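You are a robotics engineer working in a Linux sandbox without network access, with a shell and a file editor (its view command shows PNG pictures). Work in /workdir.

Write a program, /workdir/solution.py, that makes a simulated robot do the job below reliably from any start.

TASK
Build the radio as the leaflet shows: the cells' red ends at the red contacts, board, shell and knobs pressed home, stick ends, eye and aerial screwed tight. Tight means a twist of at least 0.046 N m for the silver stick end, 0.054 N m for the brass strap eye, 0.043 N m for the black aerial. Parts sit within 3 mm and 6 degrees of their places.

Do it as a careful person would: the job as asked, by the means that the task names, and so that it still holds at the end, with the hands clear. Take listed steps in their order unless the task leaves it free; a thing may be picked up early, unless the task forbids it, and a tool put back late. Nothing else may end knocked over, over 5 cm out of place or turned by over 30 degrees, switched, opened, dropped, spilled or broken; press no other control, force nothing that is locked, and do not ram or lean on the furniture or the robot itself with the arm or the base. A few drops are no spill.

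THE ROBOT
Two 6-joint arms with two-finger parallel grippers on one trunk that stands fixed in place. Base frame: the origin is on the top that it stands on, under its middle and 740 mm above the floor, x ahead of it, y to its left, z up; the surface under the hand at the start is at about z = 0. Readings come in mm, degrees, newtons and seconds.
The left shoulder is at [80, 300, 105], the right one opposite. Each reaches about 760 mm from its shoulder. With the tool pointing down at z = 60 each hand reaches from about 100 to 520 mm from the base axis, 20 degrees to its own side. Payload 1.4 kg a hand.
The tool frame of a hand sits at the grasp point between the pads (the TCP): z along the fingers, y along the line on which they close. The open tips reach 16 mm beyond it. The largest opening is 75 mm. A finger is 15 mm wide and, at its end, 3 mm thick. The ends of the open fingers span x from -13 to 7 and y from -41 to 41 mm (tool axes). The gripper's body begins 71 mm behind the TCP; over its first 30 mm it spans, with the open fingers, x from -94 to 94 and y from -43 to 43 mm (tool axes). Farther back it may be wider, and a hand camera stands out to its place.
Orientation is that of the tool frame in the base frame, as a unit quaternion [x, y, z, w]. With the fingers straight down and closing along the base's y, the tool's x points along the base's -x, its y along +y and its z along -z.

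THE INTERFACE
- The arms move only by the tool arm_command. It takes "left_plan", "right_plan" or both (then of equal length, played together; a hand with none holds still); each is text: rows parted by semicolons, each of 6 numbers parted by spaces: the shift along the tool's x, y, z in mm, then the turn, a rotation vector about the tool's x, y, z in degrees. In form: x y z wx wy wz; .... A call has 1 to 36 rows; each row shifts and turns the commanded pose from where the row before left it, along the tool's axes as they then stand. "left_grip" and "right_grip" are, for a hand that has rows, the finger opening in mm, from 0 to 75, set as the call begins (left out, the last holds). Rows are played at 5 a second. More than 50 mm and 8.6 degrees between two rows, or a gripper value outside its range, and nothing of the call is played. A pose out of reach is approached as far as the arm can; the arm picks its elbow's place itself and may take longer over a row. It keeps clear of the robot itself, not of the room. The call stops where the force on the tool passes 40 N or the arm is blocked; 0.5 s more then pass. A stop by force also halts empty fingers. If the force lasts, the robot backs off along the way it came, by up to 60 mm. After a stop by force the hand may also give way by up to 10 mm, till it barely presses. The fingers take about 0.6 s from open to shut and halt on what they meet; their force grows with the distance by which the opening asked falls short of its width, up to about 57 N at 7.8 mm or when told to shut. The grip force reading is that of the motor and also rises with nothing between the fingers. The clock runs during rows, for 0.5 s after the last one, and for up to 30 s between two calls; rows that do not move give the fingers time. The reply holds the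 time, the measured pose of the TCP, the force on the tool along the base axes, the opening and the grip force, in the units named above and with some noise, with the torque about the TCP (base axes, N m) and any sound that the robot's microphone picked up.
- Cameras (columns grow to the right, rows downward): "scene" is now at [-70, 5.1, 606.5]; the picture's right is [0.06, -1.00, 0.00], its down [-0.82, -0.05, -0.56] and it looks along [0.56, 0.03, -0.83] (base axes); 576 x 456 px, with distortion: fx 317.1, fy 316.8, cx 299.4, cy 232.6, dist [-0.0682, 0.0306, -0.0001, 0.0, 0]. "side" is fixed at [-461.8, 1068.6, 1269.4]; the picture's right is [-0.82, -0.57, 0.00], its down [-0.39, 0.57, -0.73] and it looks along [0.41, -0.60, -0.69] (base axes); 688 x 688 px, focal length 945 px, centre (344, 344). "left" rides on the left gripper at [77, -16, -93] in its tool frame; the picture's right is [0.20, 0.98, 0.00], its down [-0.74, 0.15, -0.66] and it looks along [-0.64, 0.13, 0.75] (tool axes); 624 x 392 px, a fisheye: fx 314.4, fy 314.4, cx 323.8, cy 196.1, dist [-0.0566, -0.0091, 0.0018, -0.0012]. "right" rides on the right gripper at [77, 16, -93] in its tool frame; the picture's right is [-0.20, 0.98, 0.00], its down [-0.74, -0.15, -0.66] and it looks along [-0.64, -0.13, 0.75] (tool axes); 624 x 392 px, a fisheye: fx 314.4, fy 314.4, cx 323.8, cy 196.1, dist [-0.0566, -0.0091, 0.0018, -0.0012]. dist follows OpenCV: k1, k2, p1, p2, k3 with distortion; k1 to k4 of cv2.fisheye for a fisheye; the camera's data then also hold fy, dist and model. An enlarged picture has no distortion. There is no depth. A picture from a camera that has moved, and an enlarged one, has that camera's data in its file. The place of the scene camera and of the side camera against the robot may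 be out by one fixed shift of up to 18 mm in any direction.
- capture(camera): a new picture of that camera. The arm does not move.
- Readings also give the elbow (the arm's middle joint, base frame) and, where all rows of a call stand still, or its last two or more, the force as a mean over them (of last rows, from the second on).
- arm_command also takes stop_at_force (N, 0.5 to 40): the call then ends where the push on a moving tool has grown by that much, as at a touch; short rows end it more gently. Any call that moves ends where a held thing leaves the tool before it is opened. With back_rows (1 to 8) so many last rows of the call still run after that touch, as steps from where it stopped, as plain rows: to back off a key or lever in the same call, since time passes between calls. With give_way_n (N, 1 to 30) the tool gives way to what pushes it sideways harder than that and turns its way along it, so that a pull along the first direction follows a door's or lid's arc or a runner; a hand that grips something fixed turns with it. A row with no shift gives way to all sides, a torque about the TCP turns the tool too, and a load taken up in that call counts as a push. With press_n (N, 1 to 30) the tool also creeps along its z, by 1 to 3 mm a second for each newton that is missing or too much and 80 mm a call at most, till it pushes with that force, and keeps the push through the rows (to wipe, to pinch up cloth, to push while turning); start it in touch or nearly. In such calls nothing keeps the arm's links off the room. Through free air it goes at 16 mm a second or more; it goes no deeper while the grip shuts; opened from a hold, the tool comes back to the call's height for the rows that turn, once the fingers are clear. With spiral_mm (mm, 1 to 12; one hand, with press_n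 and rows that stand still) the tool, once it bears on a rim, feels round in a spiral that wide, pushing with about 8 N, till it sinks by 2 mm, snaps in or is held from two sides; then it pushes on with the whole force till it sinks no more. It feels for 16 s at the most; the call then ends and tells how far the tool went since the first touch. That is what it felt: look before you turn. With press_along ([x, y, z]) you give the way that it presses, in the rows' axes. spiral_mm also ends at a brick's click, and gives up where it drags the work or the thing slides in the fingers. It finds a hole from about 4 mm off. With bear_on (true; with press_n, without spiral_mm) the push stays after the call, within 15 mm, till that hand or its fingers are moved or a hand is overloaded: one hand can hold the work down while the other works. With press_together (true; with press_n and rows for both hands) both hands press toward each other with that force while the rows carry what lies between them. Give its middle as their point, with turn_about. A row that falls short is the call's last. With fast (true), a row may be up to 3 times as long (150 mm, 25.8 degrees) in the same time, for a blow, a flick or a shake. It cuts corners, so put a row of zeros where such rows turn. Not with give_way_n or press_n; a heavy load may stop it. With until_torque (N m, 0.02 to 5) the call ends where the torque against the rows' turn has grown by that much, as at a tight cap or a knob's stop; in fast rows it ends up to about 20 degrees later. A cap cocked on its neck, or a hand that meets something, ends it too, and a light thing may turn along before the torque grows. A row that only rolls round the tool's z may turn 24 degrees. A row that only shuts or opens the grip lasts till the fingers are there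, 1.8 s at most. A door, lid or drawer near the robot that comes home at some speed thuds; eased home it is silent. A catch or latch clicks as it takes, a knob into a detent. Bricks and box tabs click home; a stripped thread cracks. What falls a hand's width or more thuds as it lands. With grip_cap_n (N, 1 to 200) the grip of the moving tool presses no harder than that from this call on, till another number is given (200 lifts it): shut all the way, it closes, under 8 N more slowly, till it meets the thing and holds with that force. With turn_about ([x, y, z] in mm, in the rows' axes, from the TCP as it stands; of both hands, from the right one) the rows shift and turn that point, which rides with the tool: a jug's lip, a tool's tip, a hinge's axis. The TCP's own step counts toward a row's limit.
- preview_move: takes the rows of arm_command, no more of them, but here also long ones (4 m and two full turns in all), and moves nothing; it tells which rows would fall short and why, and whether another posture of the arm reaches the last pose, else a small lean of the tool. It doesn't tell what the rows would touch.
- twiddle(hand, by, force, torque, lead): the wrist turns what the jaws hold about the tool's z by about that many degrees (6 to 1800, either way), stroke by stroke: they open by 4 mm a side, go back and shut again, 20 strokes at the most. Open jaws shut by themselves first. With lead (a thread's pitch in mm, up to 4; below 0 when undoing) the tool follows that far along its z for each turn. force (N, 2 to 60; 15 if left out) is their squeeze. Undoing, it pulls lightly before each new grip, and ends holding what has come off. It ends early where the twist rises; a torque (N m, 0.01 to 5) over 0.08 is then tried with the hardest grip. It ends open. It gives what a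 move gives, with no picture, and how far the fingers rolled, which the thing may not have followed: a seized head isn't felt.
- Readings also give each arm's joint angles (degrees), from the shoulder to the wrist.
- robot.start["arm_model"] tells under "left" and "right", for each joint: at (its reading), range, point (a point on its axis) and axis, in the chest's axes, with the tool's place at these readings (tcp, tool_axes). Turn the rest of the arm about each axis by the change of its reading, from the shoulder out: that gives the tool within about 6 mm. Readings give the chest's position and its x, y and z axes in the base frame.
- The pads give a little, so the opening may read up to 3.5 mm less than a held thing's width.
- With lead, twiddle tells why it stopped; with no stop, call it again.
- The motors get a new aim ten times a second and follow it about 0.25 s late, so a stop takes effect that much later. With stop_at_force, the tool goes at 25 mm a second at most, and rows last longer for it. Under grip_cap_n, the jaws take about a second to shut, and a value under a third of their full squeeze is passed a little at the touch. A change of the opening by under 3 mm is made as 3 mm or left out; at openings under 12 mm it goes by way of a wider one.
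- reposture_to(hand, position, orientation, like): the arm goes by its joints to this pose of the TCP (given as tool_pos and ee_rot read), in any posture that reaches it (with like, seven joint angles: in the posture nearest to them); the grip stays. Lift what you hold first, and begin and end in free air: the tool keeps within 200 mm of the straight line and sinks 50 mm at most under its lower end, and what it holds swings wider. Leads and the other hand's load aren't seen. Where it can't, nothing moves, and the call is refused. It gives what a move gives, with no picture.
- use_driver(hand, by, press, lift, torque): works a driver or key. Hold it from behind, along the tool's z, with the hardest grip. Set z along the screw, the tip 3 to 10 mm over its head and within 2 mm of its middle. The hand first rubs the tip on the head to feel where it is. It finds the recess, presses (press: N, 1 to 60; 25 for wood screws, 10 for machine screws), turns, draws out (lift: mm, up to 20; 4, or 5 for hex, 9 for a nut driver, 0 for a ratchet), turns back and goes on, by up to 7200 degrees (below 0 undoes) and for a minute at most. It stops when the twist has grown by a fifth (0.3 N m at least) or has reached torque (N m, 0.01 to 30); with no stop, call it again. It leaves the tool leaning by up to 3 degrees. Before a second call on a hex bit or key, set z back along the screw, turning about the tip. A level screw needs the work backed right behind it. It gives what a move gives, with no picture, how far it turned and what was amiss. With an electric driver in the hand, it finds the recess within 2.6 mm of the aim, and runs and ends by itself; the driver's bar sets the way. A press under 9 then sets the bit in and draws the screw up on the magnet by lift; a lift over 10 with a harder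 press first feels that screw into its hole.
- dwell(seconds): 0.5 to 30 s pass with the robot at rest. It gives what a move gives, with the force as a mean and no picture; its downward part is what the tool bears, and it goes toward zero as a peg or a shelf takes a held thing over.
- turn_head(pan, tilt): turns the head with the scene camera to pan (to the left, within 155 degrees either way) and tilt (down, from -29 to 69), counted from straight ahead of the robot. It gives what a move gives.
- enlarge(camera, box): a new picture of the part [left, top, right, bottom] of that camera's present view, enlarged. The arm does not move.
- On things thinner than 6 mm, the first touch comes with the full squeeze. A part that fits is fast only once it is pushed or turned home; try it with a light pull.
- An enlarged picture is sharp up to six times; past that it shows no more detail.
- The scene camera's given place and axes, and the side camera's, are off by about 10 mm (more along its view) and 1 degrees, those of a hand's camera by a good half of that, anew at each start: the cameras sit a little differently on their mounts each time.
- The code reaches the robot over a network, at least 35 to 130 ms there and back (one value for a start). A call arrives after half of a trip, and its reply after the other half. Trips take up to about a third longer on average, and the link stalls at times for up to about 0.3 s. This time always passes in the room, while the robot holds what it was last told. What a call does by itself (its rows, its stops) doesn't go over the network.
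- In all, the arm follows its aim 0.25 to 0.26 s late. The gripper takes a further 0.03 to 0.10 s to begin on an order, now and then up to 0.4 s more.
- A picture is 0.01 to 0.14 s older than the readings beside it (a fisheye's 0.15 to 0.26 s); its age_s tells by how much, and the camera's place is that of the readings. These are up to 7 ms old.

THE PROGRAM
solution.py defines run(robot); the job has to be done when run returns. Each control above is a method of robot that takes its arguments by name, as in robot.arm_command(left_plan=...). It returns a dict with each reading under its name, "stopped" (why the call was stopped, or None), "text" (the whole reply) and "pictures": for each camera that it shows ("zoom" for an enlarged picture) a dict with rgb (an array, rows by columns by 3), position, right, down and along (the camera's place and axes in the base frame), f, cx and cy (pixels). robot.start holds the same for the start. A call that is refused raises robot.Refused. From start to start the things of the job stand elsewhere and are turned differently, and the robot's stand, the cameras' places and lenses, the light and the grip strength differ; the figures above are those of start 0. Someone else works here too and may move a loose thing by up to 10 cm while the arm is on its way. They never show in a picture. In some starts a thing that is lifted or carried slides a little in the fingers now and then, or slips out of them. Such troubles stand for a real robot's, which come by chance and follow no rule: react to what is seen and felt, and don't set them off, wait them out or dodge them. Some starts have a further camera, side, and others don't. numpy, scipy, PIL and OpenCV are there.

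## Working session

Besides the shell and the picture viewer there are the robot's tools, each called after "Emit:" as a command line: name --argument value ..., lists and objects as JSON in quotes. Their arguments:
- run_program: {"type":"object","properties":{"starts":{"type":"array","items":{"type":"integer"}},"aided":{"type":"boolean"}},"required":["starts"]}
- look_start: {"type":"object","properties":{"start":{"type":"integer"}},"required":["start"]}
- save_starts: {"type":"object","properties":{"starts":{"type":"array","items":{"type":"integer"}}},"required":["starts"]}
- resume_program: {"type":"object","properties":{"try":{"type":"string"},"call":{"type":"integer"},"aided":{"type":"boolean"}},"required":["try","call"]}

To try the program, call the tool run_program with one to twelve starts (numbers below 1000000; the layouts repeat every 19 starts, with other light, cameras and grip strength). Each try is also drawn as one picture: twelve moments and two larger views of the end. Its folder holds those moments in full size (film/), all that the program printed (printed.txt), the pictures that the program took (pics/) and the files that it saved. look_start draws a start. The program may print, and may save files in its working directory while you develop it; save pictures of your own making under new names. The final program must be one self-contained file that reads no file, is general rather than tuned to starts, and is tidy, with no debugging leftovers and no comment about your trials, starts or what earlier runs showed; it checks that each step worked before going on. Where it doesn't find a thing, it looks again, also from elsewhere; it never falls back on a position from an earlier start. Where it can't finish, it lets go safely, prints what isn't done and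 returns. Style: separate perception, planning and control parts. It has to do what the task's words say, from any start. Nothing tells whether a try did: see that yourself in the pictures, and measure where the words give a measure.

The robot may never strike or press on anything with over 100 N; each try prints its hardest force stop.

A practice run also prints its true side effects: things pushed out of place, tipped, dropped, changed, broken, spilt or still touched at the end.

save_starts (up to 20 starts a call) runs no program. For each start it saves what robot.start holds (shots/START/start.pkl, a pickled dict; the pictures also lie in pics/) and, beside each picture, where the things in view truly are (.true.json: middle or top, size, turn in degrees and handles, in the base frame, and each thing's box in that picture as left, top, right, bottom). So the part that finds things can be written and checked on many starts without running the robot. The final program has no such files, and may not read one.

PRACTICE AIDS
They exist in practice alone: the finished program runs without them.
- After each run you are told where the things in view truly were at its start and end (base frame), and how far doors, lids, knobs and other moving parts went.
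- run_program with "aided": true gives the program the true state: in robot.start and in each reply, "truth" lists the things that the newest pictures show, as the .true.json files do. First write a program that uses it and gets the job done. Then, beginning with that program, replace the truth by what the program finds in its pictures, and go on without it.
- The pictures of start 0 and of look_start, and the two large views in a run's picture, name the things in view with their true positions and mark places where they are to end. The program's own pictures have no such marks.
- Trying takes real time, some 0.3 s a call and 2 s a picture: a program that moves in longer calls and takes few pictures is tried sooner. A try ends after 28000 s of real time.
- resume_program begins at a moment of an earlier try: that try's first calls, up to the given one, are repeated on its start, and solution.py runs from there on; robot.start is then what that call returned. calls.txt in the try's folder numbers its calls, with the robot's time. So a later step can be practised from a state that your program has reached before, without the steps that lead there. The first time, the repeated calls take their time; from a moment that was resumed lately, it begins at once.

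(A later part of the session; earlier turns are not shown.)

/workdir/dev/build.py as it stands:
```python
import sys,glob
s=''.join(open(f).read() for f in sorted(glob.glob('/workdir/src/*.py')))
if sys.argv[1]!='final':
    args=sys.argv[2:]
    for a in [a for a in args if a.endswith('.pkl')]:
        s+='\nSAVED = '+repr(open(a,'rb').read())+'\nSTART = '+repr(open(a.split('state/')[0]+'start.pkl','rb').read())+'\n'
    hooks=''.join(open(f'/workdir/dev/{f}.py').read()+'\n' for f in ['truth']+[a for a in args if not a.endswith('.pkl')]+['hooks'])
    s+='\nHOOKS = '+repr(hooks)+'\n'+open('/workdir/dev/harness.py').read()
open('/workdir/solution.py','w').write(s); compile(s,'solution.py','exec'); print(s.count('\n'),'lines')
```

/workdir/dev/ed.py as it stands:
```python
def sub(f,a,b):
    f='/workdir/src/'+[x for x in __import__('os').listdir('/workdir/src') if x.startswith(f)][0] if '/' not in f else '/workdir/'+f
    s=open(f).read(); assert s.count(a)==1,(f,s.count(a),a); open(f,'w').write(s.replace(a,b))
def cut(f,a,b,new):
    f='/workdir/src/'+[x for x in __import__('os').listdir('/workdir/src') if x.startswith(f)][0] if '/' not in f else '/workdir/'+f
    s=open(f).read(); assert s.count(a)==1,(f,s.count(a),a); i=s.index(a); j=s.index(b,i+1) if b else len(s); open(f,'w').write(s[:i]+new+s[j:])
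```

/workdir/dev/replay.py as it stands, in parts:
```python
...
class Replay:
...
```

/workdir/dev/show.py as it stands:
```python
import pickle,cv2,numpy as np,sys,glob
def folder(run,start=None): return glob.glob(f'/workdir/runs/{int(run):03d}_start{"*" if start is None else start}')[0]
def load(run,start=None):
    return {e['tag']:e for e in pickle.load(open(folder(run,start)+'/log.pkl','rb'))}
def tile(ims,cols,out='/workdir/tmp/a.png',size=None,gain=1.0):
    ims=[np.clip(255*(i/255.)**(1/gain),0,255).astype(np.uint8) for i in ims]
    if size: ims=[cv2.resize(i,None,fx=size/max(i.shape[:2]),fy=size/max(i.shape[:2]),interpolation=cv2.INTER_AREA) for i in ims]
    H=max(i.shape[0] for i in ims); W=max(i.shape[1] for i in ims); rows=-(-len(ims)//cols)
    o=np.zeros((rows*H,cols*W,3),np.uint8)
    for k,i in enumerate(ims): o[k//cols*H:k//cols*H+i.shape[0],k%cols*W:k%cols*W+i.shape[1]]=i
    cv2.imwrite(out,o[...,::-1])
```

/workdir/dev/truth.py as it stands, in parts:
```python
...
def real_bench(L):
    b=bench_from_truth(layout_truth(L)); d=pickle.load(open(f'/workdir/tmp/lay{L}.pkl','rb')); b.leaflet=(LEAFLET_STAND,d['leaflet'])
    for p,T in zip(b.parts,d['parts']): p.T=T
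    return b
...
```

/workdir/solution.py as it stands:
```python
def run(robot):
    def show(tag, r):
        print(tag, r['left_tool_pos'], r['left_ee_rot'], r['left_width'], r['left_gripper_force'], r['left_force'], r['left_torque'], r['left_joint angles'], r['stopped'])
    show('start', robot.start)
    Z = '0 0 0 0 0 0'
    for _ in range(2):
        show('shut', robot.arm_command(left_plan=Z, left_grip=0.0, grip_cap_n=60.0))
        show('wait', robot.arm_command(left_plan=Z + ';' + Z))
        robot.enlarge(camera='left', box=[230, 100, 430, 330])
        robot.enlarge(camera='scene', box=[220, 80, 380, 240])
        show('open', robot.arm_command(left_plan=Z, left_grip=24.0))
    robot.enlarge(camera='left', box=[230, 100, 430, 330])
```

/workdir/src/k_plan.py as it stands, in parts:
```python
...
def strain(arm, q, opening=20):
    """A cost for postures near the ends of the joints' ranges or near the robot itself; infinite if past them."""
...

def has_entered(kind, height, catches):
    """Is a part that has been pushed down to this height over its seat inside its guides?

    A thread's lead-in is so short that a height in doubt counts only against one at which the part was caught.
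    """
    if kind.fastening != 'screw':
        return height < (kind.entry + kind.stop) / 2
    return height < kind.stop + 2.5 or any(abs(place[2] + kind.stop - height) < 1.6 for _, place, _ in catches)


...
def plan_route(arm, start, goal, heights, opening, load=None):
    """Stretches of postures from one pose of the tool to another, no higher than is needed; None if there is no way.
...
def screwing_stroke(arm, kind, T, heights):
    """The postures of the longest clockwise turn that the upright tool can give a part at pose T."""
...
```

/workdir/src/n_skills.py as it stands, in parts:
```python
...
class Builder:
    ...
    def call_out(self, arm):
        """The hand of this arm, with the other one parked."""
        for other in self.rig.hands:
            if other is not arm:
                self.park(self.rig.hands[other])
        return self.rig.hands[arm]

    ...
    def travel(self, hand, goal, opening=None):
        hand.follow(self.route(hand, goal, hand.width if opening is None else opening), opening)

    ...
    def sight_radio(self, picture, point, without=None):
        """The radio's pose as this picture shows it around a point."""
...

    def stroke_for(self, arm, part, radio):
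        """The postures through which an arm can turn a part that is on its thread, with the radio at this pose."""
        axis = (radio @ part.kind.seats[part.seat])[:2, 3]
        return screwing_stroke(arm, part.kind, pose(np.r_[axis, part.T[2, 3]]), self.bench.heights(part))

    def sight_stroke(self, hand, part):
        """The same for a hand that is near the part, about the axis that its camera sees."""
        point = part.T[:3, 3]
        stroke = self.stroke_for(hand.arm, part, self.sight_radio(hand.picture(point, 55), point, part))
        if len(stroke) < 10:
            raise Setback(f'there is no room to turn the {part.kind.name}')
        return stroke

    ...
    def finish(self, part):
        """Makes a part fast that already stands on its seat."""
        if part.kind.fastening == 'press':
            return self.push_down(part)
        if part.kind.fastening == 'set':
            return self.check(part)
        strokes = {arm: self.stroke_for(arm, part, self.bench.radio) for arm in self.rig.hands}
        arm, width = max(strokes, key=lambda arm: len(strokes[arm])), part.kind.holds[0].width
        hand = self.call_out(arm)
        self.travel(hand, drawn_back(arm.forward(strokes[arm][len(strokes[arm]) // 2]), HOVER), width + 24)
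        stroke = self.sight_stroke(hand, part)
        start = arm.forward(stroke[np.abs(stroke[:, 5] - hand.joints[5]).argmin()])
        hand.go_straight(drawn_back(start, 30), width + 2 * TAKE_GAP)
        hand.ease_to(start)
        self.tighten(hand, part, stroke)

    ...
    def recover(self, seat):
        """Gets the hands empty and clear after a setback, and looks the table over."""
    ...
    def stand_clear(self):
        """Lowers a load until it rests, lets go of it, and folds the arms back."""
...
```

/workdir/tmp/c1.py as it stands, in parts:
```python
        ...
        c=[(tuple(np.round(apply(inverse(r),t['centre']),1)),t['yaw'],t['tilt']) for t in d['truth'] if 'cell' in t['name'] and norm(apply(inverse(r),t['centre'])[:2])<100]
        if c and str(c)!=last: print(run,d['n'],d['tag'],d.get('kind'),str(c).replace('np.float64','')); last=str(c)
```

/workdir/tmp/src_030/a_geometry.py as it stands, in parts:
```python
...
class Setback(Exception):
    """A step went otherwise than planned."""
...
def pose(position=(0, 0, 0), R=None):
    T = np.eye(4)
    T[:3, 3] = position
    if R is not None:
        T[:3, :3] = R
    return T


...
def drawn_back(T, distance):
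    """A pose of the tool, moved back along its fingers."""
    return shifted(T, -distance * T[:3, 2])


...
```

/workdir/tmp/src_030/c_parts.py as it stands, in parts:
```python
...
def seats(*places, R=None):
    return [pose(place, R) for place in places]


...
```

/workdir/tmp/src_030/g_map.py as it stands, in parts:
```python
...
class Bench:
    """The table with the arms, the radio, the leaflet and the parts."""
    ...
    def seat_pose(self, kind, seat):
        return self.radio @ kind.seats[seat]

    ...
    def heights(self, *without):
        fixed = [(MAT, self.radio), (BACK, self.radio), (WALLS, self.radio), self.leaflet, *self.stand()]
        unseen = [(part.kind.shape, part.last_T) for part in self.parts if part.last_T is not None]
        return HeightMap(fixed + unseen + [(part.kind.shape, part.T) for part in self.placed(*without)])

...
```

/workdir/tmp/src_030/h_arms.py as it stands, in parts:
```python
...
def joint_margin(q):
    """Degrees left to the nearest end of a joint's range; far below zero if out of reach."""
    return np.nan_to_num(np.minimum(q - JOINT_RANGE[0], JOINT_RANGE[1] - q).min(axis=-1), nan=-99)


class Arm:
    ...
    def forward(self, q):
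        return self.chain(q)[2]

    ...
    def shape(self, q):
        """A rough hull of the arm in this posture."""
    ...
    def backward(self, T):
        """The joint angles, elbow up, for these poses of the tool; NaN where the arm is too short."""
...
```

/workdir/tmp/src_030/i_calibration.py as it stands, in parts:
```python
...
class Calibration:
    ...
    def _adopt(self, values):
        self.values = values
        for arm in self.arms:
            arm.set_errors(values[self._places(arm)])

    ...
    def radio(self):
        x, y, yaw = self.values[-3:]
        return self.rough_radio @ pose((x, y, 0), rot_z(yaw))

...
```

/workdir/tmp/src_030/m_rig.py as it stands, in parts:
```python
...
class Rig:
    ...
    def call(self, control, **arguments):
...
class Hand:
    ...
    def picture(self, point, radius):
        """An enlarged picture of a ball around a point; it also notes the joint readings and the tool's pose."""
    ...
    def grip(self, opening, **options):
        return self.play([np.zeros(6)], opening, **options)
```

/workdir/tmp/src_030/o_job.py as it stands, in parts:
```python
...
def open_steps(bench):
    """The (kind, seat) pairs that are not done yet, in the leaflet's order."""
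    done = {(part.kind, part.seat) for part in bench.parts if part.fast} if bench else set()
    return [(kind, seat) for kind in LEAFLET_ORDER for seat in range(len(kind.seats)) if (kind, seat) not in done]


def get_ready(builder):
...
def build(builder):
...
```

```bash
cd /workdir; export PYTHONPATH=$PYTHONPATH:/workdir/dev OMP_NUM_THREADS=1 OPENBLAS_NUM_THREADS=1
python - <<'E'
import pickle
s=pickle.load(open('shots/1011/start.pkl','rb')); t=pickle.load(open('runs/029_start154/start.pkl','rb'))
print({k:(type(v).__name__) for k,v in t['pictures']['left'].items()})
for p in s['pictures'].values(): 
    p['rgb']=p['rgb'].shape if not hasattr(t['pictures']['left']['rgb'],'shape') else p['rgb']
pickle.dump(s,open('tmp/r1011/start.pkl','wb'))
E
sed -n 5,14p dev/harness.py | cut -c1-330
```

```text
{'position': 'ndarray', 'right': 'ndarray', 'down': 'ndarray', 'along': 'ndarray', 'f': 'float', 'cx': 'float', 'cy': 'float', 'fy': 'float', 'dist': 'ndarray', 'model': 'str', 'age_s': 'float', 'rgb': 'ndarray'}
np.set_printoptions(precision=2, suppress=True, linewidth=200)
TRACE = open('trace.txt', 'w'); STATE = dict(n=0, pics=0, t0=time.time(), depth=0, builder=None, truth=None, t=0)
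def note(*a):
    print(f'[{STATE["n"]:4d} {STATE["t"]:6.1f}]' + ' ' * STATE['depth'], *a, file=TRACE, flush=True)
SKIP = ('stops so far', 'stopped in row', 't:', 'left_', 'right_', 'chest', 'head pan', 'left joints allow', 'right joints allow')
def slim(d): return {**d, 'pictures': {k: {**v, 'rgb': np.zeros(v['rgb'].shape[:2] + (0,), np.uint8)} for k, v in d['pictures'].items()}}
class Spy:
    def __init__(s, r): s.r = r; s.start = pickle.loads(START) if 'START' in G else r.start; pickle.dump(slim(s.start), open('start.pkl', 'wb')); s.Refused = r.Refused; STATE['truth'] = r.start.get('truth')
    def __getattr__(s, name):
        def f(**k):
```

```bash
cd /workdir; export PYTHONPATH=$PYTHONPATH:/workdir/dev OMP_NUM_THREADS=1 OPENBLAS_NUM_THREADS=1
python - <<'E'
import pickle,numpy as np
d=pickle.load(open('shots/1011/start.pkl','rb'))
pickle.dump({**d, 'pictures': {k: {**v, 'rgb': np.zeros(v['rgb'].shape[:2] + (0,), np.uint8)} for k, v in d['pictures'].items()}},open('tmp/r1011/start.pkl','wb'))
E
cat > dev/x7.py <<'E'
def dev_run(robot):
    b=Builder(robot); get_ready(b); b.rig.call('dwell',seconds=.5)
    hand=list(b.rig.hands.values())[0]; hand.grip(0,grip_cap_n=60.); print('width',hand.width)
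    b.recover(0); build(b); b.stand_clear(); print('left',[k.name for k,_ in open_steps(b.bench)],[p.turned for p in b.bench.parts if p.kind is AERIAL])
E
python dev/build.py dev x7 tmp/r1011/state/1152.pkl
```

```text
3054 lines
```

Emit:
resume_program --try "030_start1011" --call 1152

```text
start 1011: the program ran to its end; ended at 2071 s after 30 calls; force stops 0; side effects: none; picture: runs/035_start1011/film.png
truly, at the start (base frame, mm): yellow cell middle [154.0, -24.0, 9.0], turned -108.0 degrees; yellow cell middle [300.0, -110.0, 17.0], turned -90.0 degrees; black display middle [484.0, -222.0, 22.0], turned -62.0 degrees; purple radio module middle [307.0, -375.0, 30.0], turned -103.0 degrees; red gimbal middle [483.0, 0.0, 32.0], turned 103.0 degrees; orange switch middle [444.0, -377.0, 32.0], turned -159.0 degrees; blue gimbal middle [223.0, -358.0, 32.0], turned 156.0 degrees; orange switch middle [474.0, -311.0, 32.0], turned -30.0 degrees; green main board middle [310.0, -210.0, 15.0], turned -90.0 degrees; white front shell middle [322.0, 383.0, 21.0], turned 45.0 degrees; silver stick end middle [397.0, -245.0, 14.0], turned -160.0 degrees; black knob middle [250.0, 175.0, 16.0], turned -90.0 degrees; silver stick end middle [413.0, -323.0, 14.0], turned -104.0 degrees; black knob middle [302.0, 193.0, 16.0], turned 83.0 degrees; brass strap eye middle [436.0, 219.0, 16.0], turned -29.0 degrees; black aerial middle [455.0, -110.0, 48.0], turned -90.0 degrees
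truly, at the end (base frame, mm): black display middle [283.0, 41.0, 26.0], turned -90.0 degrees; red gimbal middle [320.0, 95.0, 36.0], turned -179.0 degrees; orange switch middle [371.0, 114.0, 36.0], turned -91.0 degrees; blue gimbal middle [320.0, -13.0, 36.0], turned -179.0 degrees; orange switch middle [372.0, -32.0, 36.0], turned 89.0 degrees; white front shell middle [316.0, 41.0, 33.0], turned -90.0 degrees; silver stick end middle [320.0, -13.0, 60.0], turned -20.0 degrees; black knob middle [371.0, -3.0, 54.0], turned -91.0 degrees; silver stick end middle [320.0, 95.0, 60.0], turned 140.0 degrees; black knob middle [371.0, 85.0, 54.0], turned -6.0 degrees; brass strap eye middle [305.0, 41.0, 58.0], turned 174.0 degrees; black aerial middle [371.0, 40.0, 88.0], turned -60.0 degrees; green kit board middle [355.0, 40.0, 7.0], turned -90.0 degrees; grey back shell middle [316.0, 41.0, 32.0], turned -90.0 degrees; radio leaflet middle [646.0, -52.0, 133.0], turned -93.0 degrees
width 0.0
1158 aerial 0 the left arm stopped short: out of reach
1160 aerial 0 the left arm stopped short: out of reach
1162 aerial 0 the left arm stopped short: out of reach
1164 aerial 0 the left arm stopped short: out of reach
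1166 aerial 0 the left arm stopped short: out of reach
1168 aerial 0 the left arm stopped short: out of reach
1170 aerial 0 the left arm stopped short: out of reach
1172 aerial 0 the left arm stopped short: out of reach
1174 aerial 0 the left arm stopped short: out of reach
1176 aerial 0 the left arm stopped short: out of reach
1178 aerial 0 the left arm stopped short: out of reach
1180 aerial 0 the left arm stopped short: out of reach
1182 aerial 0 the left arm stopped short: out of reach
    ~^^^^^^^^^^^^
  File "solution.py", line 2837, in finish
    self.travel(hand, drawn_back(arm.forward(strokes[arm][len(strokes[arm]) // 2]), HOVER), width + 24)
    ~~~~~~~~~~~^^^^^^^^^^^^^^^^^^^^^^^^^^^^^^^^^^^^^^^^^^^^^^^^^^^^^^^^^^^^^^^^^^^^^^^^^^^^^^^^^^^^^^^^
  File "solution.py", line 2351, in travel
    hand.follow(self.route(hand, goal, hand.width if opening is None else opening), opening)
    ~~~~~~~~~~~^^^^^^^^^^^^^^^^^^^^^^^^^^^^^^^^^^^^^^^^^^^^^^^^^^^^^^^^^^^^^^^^^^^^^^^^^^^^^
  File "solution.py", line 2179, in follow
    raise Setback(f'the {self.arm.side} arm stopped short: {reply["stopped"] or "out of reach"}')
<run_path>.Setback: the left arm stopped short: out of reach

real 205 cpu 9
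```

```bash
cd /workdir; sed -n 1,26p runs/035_start1011/trace.txt | cut -c1-420
```

```text
[1153 1899.2]  . r dwell 2 {'seconds': 0.5} [ 340.61 -254.79  443.24] F [1.1, 0.4, 0.5] w 19.4 0.1  
[1154 1900.1]  . l arm_com 1 {'grip_cap_n': 60.0, 'left_grip': 0.0} [379.9   51.36  68.08] F [1.7, -0.1, 0.4] w 0.0 40.2  
[1154 1900.1] recover 0
[1155 1901.1]   . l arm_com 1 {'left_grip': 5.0} [380.79  50.85  68.18] F [1.5, -1.0, -0.6] w 6.1 0.2  
[1156 1902.9]   . l arm_com 6  [383.02  49.85 113.22] F [0.0, -0.5, -1.1] w 6.1 0.0  
[1156 1902.9]  survey
[1157 1909.9]    . l arm_com 31  [330.34 359.2  449.58] F [-1.4, -0.6, -1.3] w 6.1 0.0  
[1157 1909.9] STEP aerial 0
[1157 1909.9] finish aerial
[1158 1915.9]   . l arm_com 28 {'left_grip': 38.0} [372.03  43.27 155.81] F [-0.8, 0.5, 0.2] w 38.2 0.0  left hand out of reach, approached as far as the arm can: row 25 (row 25: joint 4 at its end (1 is at the shoulder); short by 18.0 mm and 4.0 degrees)
[1158 1915.9]  SETBACK finish the left arm stopped short: out of reach
[1158 1915.9] FAILED aerial the left arm stopped short: out of reach
[1158 1915.9] recover 0
[1158 1915.9]  survey
[1159 1922.6]    . l arm_com 30  [334.56 359.29 448.15] F [-0.1, -0.4, -0.6] w 38.2 0.0  
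[1159 1922.6] STEP aerial 0
[1159 1922.6] finish aerial
[1160 1928.6]   . l arm_com 28 {'left_grip': 38.0} [370.65  44.28 155.21] F [0.6, -0.8, 1.4] w 38.2 0.1  left hand out of reach, approached as far as the arm can: row 25 (row 25: joint 4 at its end (1 is at the shoulder); short by 18.0 mm and 4.0 degrees)
[1160 1928.6]  SETBACK finish the left arm stopped short: out of reach
[1160 1928.6] FAILED aerial the left arm stopped short: out of reach
[1160 1928.6] recover 0
[1160 1928.6]  survey
[1161 1935.3]    . l arm_com 30  [334.2  359.09 449.09] F [-0.7, 1.1, 0.6] w 38.2 0.1  
[1161 1935.3] STEP aerial 0
[1161 1935.3] finish aerial
[1162 1941.3]   . l arm_com 28 {'left_grip': 38.0} [369.04  45.62 144.37] F [1.1, -1.4, 0.5] w 38.2 0.1  left hand out of reach, approached as far as the arm can: row 25 (row 25: joint 4 at its end (1 is at the shoulder); short by 8.0 mm and 2.0 degrees)
```

```bash
cd /workdir; export PYTHONPATH=$PYTHONPATH:/workdir/dev OMP_NUM_THREADS=1 OPENBLAS_NUM_THREADS=1
cat > tmp/z11.py <<'E'
exec(open("/workdir/dev/lib.py").read()); exec(open('/workdir/dev/replay.py').read())
R=Replay('030_start1011',1011); B=Builder(R); d=pickle.load(open('tmp/r1011/state/1152.pkl','rb')); c=B.rig.calibration
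c.rough_radio=d['rough']; c._adopt(d['values']); b=B.bench=Bench(c.arms,d['radio']); b.leaflet=(LEAFLET_STAND,d['leaflet']); b.mast=d['mast']
for p,v in zip(b.parts,d['parts']): p.T,p.seat,p.sure,p.fast,p.turned=v
part=b.parts[-1]; arm=c.arms[0]; print(arm.offsets,arm.softness,arm.base)
st=B.stroke_for(arm,part,b.radio); print(len(st),st[0],st[len(st)//2],st[-1])
goal=drawn_back(arm.forward(st[len(st)//2]),HOVER)
r=plan_route(arm,arm.forward(np.array([-20,-35,95,45,90,100.])),goal,b.heights(),38)
for s in r: print(len(s),s[0],s[-1])
for q in r[-1]: print(q,q-arm.sag(q),arm.forward(q)[:3,3])
print(R.start['arm_model']['left'])
E
python tmp/z11.py | cut -c1-900
```

```text
[ 0.59  0.04 -1.12 -0.17  2.46 -0.13] [0.   0.07 0.15 0.28 1.51 0.22] [ 56.45 298.89  -1.29]
120 [ 32.93  26.18  86.94  68.72  87.26 113.65] [38.72 42.23 61.53 78.05 87.2  -0.56] [  44.38   26.22   86.78   68.78   87.15 -112.9 ]
69 [-20. -35.  95.  45.  90. 100.] [38.68 36.05 48.84 87.92 87.3  -0.55]
6 [38.68 36.05 48.84 87.92 87.3  -0.55] [38.69 44.23 47.77 89.81 87.2  -0.59]
[38.68 36.05 48.84 87.92 87.3  -0.55] [38.68 35.33 48.07 87.87 87.3  -0.55] [367.52  43.06 162.9 ]
[38.68 37.04 49.67 87.6  87.28 -0.56] [38.68 36.32 48.89 87.56 87.28 -0.56] [367.52  43.06 152.9 ]
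[38.68 40.45 46.57 90.3  87.25 -0.57] [38.68 39.7  45.8  90.28 87.25 -0.57] [367.52  43.06 142.9 ]
[38.68 41.61 47.14 90.07 87.23 -0.58] [38.68 40.85 46.37 90.05 87.24 -0.58] [367.52  43.06 132.9 ]
[38.68 42.87 47.54 89.9  87.22 -0.59] [38.68 42.1  46.77 89.9  87.22 -0.59] [367.52  43.06 122.9 ]
[38.69 44.23 47.77 89.81 87.2  -0.59] [38.69 43.45 46.99 89.82 87.2  -0.59] [367.52  43.06 112.9 ]
{'at': [0.22, 24.94, 0.0, 71.8, 83.06, 89.73, 0.51], 'range': [[-148.0, 173.0], [-88.0, 118.0], [0.0, 0.0], [2.0, 175.0], [-88.0, 88.0], [2.0, 178.0], [-118.0, 118.0]], 'point': [[60.0, 300.0, -40.9], [80.0, 299.9, 0.0], [80.0, 299.9, 0.0], [191.3, 299.5, 239.4], [441.6, 298.5, 270.3], [481.4, 298.4, 196.4], [442.0, 298.4, 161.0]], 'axis': [[0.0, 0.0, -1.0], [0.0038, 1.0, 0.0], [0.0, 0.0, 0.0], [0.0038, 1.0, 0.0], [0.0038, 1.0, 0.0], [1.0, -0.0038, 0.0036], [-0.0036, 0.0048, 1.0]], 'slides': [False, False, False, False, False, False, False], 'tcp': [398.5, 297.5, 29.8], 'tool_axes': [[-1.0, -0.0051, -0.0035], [-0.005, 1.0, -0.0048], [0.0036, -0.0048, -1.0]]}
```

```bash
cd /workdir; export PYTHONPATH=$PYTHONPATH:/workdir/dev OMP_NUM_THREADS=1 OPENBLAS_NUM_THREADS=1
python - <<'E'
from ed import *
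sub('n_', '''    def stroke_for(self, arm, part, radio):
        """The postures through which an arm can turn a part that is on its thread, with the radio at this pose."""
        axis = (radio @ part.kind.seats[part.seat])[:2, 3]
        return screwing_stroke(arm, part.kind, pose(np.r_[axis, part.T[2, 3]]), self.bench.heights(part))

    def sight_stroke(self, hand, part):
        """The same for a hand that is near the part, about the axis that its camera sees."""
        point = part.T[:3, 3]
        stroke = self.stroke_for(hand.arm, part, self.sight_radio(hand.picture(point, 55), point, part))
        if len(stroke) < 10:
''','''    def sight_stroke(self, hand, part):
        """The postures through which a hand can turn a part on its thread, about the axis that its camera sees."""
        point = part.T[:3, 3]
        axis = (self.sight_radio(hand.picture(point, 55), point, part) @ part.kind.seats[part.seat])[:2, 3]
        stroke = screwing_stroke(hand.arm, part.kind, pose(np.r_[axis, point[2]]), self.bench.heights(part))
        if len(stroke) < 10:
''')
sub('n_','''        strokes = {arm: self.stroke_for(arm, part, self.bench.radio) for arm in self.rig.hands}
        arm, width = max(strokes, key=lambda arm: len(strokes[arm])), part.kind.holds[0].width
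        hand = self.call_out(arm)
        self.travel(hand, drawn_back(arm.forward(strokes[arm][len(strokes[arm]) // 2]), HOVER), width + 24)
''','''        arm, hover = plan_screwing(self.bench.arms, part.kind, part.T, self.bench.heights(part))
        hand, width = self.call_out(arm), part.kind.holds[0].width
        self.travel(hand, hover, width + 24)
''')
sub('k_','''def has_entered(''','''def plan_screwing(arms, kind, T, heights):
    """The arm that can best screw on a part which stands at pose T, and the pose from which its tool comes down."""
    options = []
    for arm in arms:
        hovers = arm.forward(screwing_stroke(arm, kind, T, heights)) + HOVER * UPWARD
        costs = strain(arm, arm.backward(hovers))
        options += [(cost + THREAD_TURN / (2 * len(hovers)), arm, hover) for cost, hover in zip(costs, hovers) if cost < np.inf]
    if not options:
        raise Setback(f'no hand can turn the {kind.name}')
    return min(options, key=lambda option: option[0])[1:]


def has_entered(''')
E
cat > tmp/z12.py <<'E'
exec(open("/workdir/dev/lib.py").read()); exec(open('/workdir/dev/truth.py').read())
seen=set()
for L in range(19):
  b=real_bench(L); key=tuple(np.round(b.radio[:2,3]))
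  if key in seen: continue
  seen.add(key); used=collections.Counter()
  for p in b.parts: p.seat=used[p.kind]; used[p.kind]+=1; p.T=None
  out=[]
  for p in b.parts:
    p.T=b.seat_pose(p.kind,p.seat)
    if p.kind.fastening=='screw':
        try:
            arm,h=plan_screwing(b.arms,p.kind,p.T,b.heights(p)); r=plan_route(arm,arm.forward(np.array([-20,-35,95,45,90,100.])),h,b.heights(),p.kind.holds[0].width+24)
            out.append((p.kind.name[:5],arm.side[0],len(screwing_stroke(arm,p.kind,p.T,b.heights(p))),r and round(float(joint_margin(np.vstack(r)).min()))))
        except Setback as e: out.append(str(e))
  print(key,out)
E
python tmp/z12.py | sed 's/np.float64//g'; python dev/build.py dev x7 tmp/r1011/state/1152.pkl
```

```text
((265.0), (90.0)) [('strap', 'l', 122, 14), ('stick', 'l', 123, 13), ('stick', 'l', 122, 12), ('aeria', 'l', 121, 5)]
((315.0), (140.0)) [('strap', 'l', 122, 13), ('stick', 'l', 123, 13), ('stick', 'l', 122, 12), ('aeria', 'l', 121, 4)]
((265.0), (140.0)) [('strap', 'l', 124, 13), ('stick', 'l', 124, 12), ('stick', 'l', 122, 13), ('aeria', 'l', 122, 4)]
((265.0), (190.0)) [('strap', 'l', 124, 14), ('stick', 'l', 125, 12), ('stick', 'l', 123, 13), ('aeria', 'l', 122, 4)]
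((315.0), (40.0)) [('strap', 'l', 121, 12), ('stick', 'l', 121, 12), ('stick', 'r', 120, 9), ('aeria', 'l', 120, 4)]
((315.0), (190.0)) [('strap', 'l', 123, 13), ('stick', 'l', 123, 13), ('stick', 'l', 121, 13), ('aeria', 'l', 122, 5)]
3061 lines
```

Emit:
resume_program --try "030_start1011" --call 1152

```text
start 1011: the program ran to its end; ended at 1978 s after 28 calls; force stops 0; side effects: none; picture: runs/036_start1011/film.png
truly, at the start (base frame, mm): yellow cell middle [154.0, -24.0, 9.0], turned -108.0 degrees; yellow cell middle [300.0, -110.0, 17.0], turned -90.0 degrees; black display middle [484.0, -222.0, 22.0], turned -62.0 degrees; purple radio module middle [307.0, -375.0, 30.0], turned -103.0 degrees; red gimbal middle [483.0, 0.0, 32.0], turned 103.0 degrees; orange switch middle [444.0, -377.0, 32.0], turned -159.0 degrees; blue gimbal middle [223.0, -358.0, 32.0], turned 156.0 degrees; orange switch middle [474.0, -311.0, 32.0], turned -30.0 degrees; green main board middle [310.0, -210.0, 15.0], turned -90.0 degrees; white front shell middle [322.0, 383.0, 21.0], turned 45.0 degrees; silver stick end middle [397.0, -245.0, 14.0], turned -160.0 degrees; black knob middle [250.0, 175.0, 16.0], turned -90.0 degrees; silver stick end middle [413.0, -323.0, 14.0], turned -104.0 degrees; black knob middle [302.0, 193.0, 16.0], turned 83.0 degrees; brass strap eye middle [436.0, 219.0, 16.0], turned -29.0 degrees; black aerial middle [455.0, -110.0, 48.0], turned -90.0 degrees
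truly, at the end (base frame, mm): black display middle [283.0, 41.0, 26.0], turned -90.0 degrees; purple radio module middle [371.0, 41.0, 34.0], turned 91.0 degrees; red gimbal middle [320.0, 95.0, 36.0], turned -179.0 degrees; orange switch middle [371.0, 114.0, 36.0], turned -91.0 degrees; blue gimbal middle [319.0, -13.0, 36.0], turned -179.0 degrees; orange switch middle [371.0, -32.0, 36.0], turned 89.0 degrees; white front shell middle [316.0, 41.0, 33.0], turned -90.0 degrees; silver stick end middle [319.0, -13.0, 60.0], turned -20.0 degrees; black knob middle [371.0, -3.0, 54.0], turned -91.0 degrees; silver stick end middle [320.0, 95.0, 60.0], turned 140.0 degrees; black knob middle [371.0, 85.0, 54.0], turned -7.0 degrees; brass strap eye middle [305.0, 41.0, 58.0], turned 174.0 degrees; black aerial middle [371.0, 41.0, 87.0], turned 172.0 degrees
width 0.0
left [] [np.float64(1158.8530026075537)]
real 119 cpu 3
```

```bash
cd /workdir && ls && wc -l src/*
```

```text
__pycache__
dev
pics
runs
shots
solution.py
src
start0
tmp
   120 src/a_geometry.py
   166 src/b_shape.py
   257 src/c_parts.py
    77 src/d_camera.py
   119 src/e_fit.py
   358 src/f_find.py
   205 src/g_map.py
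   111 src/h_arms.py
    86 src/i_calibration.py
   536 src/k_plan.py
   238 src/m_rig.py
   632 src/n_skills.py
    77 src/o_job.py
  2982 total
```

```bash
cd /workdir && export PYTHONPATH=$PYTHONPATH:/workdir/dev OMP_NUM_THREADS=1 OPENBLAS_NUM_THREADS=1 && python dev/build.py final && awk 'length>130' solution.py | wc -l && wc -l solution.py && grep -n "print(\|open(\|truth" solution.py | cut -c1-170 && (time timeout 500 python dev/fake.py 1 | tail -8 | cut -c1-200)
```

```text
2982 lines
0
2982 solution.py
2977:        print(f'Giving up: {trouble}.')
2982:    print(f'Not built in: {", ".join(left)}.' if left else 'The radio is built.')
   leg left 52 False 29.4
   leg left 0 True 4.3
stick end 434 751
   leg right 52 False 29.7
   leg left 0 True 4.8
aerial 496 902
   leg left 15 True 15.5
542 1024.1999999999962
real	1m4.355s
user	0m57.159s
sys	0m5.889s
```

```bash
cd /workdir && diff -r tmp/src_030 src | cut -c1-170 | head -150
```

```text
diff -r tmp/src_030/f_find.py src/f_find.py
241a242,243
>     if ground.floor(points).max() > MAT_TOP + 6:
>         perch = max(perch, 1.5 * kind.skirt)
diff -r tmp/src_030/k_plan.py src/k_plan.py
371a372,383
> def plan_screwing(arms, kind, T, heights):
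>     """The arm that can best screw on a part which stands at pose T, and the pose from which its tool comes down."""
>     options = []
>     for arm in arms:
>         hovers = arm.forward(screwing_stroke(arm, kind, T, heights)) + HOVER * UPWARD
>         costs = strain(arm, arm.backward(hovers))
>         options += [(cost + THREAD_TURN / (2 * len(hovers)), arm, hover) for cost, hover in zip(costs, hovers) if cost < np.inf]
>     if not options:
>         raise Setback(f'no hand can turn the {kind.name}')
>     return min(options, key=lambda option: option[0])[1:]
> 
> 
439c451
<     load holds points of a held part, in the tool's frame.
---
>     load holds points of a held part, in the tool's frame. An arm that is already too near something gets away first.
446a459,461
>     upward = rising(arm, start, 220)
>     hemmed_in = (links_touch(arm, upward[:1], heights, 0)[0]
>                  or crowding(heights, arm.forward(upward[-1:]), points, levels)[0] == np.inf)
475a491,492
>         if hemmed_in and cost == np.inf:
>             cost = cost_of(up[:0], across[min(10, len(across) - 1):], down) + price + 10
diff -r tmp/src_030/n_skills.py src/n_skills.py
514,517c514,521
<     def stroke_for(self, arm, part, axis):
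<         """The postures through which an arm can turn a part that is on its thread at this axis."""
<         T = pose(np.r_[axis[:2], part.T[2, 3]])
<         return screwing_stroke(arm, part.kind, T, self.bench.heights(part))
---
>     def sight_stroke(self, hand, part):
>         """The postures through which a hand can turn a part on its thread, about the axis that its camera sees."""
>         point = part.T[:3, 3]
>         axis = (self.sight_radio(hand.picture(point, 55), point, part) @ part.kind.seats[part.seat])[:2, 3]
>         stroke = screwing_stroke(hand.arm, part.kind, pose(np.r_[axis, point[2]]), self.bench.heights(part))
>         if len(stroke) < 10:
>             raise Setback(f'there is no room to turn the {part.kind.name}')
>         return stroke
520,523c524,528
<         """Screws a part on, stroke by stroke, until its twist has twice in a row risen over what is asked."""
<         kind, width, stops = part.kind, part.kind.holds[0].width, 0
<         if len(stroke) < 10:
<             raise Setback(f'there is no room to turn the {kind.name}')
---
>         """Screws a part on, stroke by stroke, until its twist has twice in a row risen over what is asked.
> 
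>         A part that the fingers have once found again may be fast to the radio; it stays seated if they then miss it.
>         """
>         kind, width, stops, found_again = part.kind, part.kind.holds[0].width, 0, False
528,529c533,537
<             found = width - 4.5 < hand.width < width + 1.5
<             turned, tight = hand.twist(stroke, TIGHT * kind.torque) if found else (0, False)
---
>             if not width - 4.5 < hand.width < width + 1.5:
>                 if not found_again:
>                     part.loosen()
>                 raise Setback(f'the fingers did not close on the {kind.name}')
>             turned, tight = hand.twist(stroke, TIGHT * kind.torque)
532,533c540,541
<             stops = stops + 1 if tight and turned < 25 else int(tight)
<             if not found or part.turned > 2.5 * THREAD_TURN:
---
>             stops, found_again = stops + 1 if tight and turned < 25 else int(tight), True
>             if part.turned > 2.5 * THREAD_TURN:
547d554
<         axis = part.T[:3, 3]
550c557
<             return self.tighten(hand, part, self.stroke_for(hand.arm, part, axis))
---
>             return self.tighten(hand, part, self.sight_stroke(hand, part))
562,567c569,575
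<         arm = max(self.rig.hands, key=lambda arm: len(self.stroke_for(arm, part, part.T[:3, 3])))
<         hand, stroke = self.call_out(arm), self.stroke_for(arm, part, part.T[:3, 3])
<         if len(stroke):
<             start = arm.forward(stroke[len(stroke) // 2])
<             self.travel(hand, drawn_back(start, LIFT), part.kind.holds[0].width + 2 * TAKE_GAP)
<             hand.ease_to(start)
---
>         arm, hover = plan_screwing(self.bench.arms, part.kind, part.T, self.bench.heights(part))
>         hand, width = self.call_out(arm), part.kind.holds[0].width
>         self.travel(hand, hover, width + 24)
>         stroke = self.sight_stroke(hand, part)
>         start = arm.forward(stroke[np.abs(stroke[:, 5] - hand.joints[5]).argmin()])
>         hand.go_straight(drawn_back(start, 30), width + 2 * TAKE_GAP)
>         hand.ease_to(start)
```

```bash
cd /workdir && cp -r src tmp/src_037 && cp solution.py tmp/final_037.py && python -c "import ast,sys;ast.parse(open('solution.py').read())" && head -30 solution.py
```

```text
"""Builds the kit radio with two arms.

Parts of this file:
  geometry    poses and rotations
  shapes      what the kit's parts and the fingers look like
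  perception  cameras, fitting shapes to pictures, finding parts
  arms        kinematics and the correction of the readings by sight
  planning    grasps, views, free places and paths
  control     moves and the skills made of them
  job         the leaflet's steps

Lengths are in mm, angles in degrees, forces in N. Poses are 4 x 4 matrices.
"""
import collections
import contextlib
import functools
import itertools
from dataclasses import dataclass, replace

import cv2
import numpy as np
from scipy.spatial import ConvexHull
from scipy.spatial.transform import Rotation


class Setback(Exception):
    """A step went otherwise than planned."""


# ======================================================================
```

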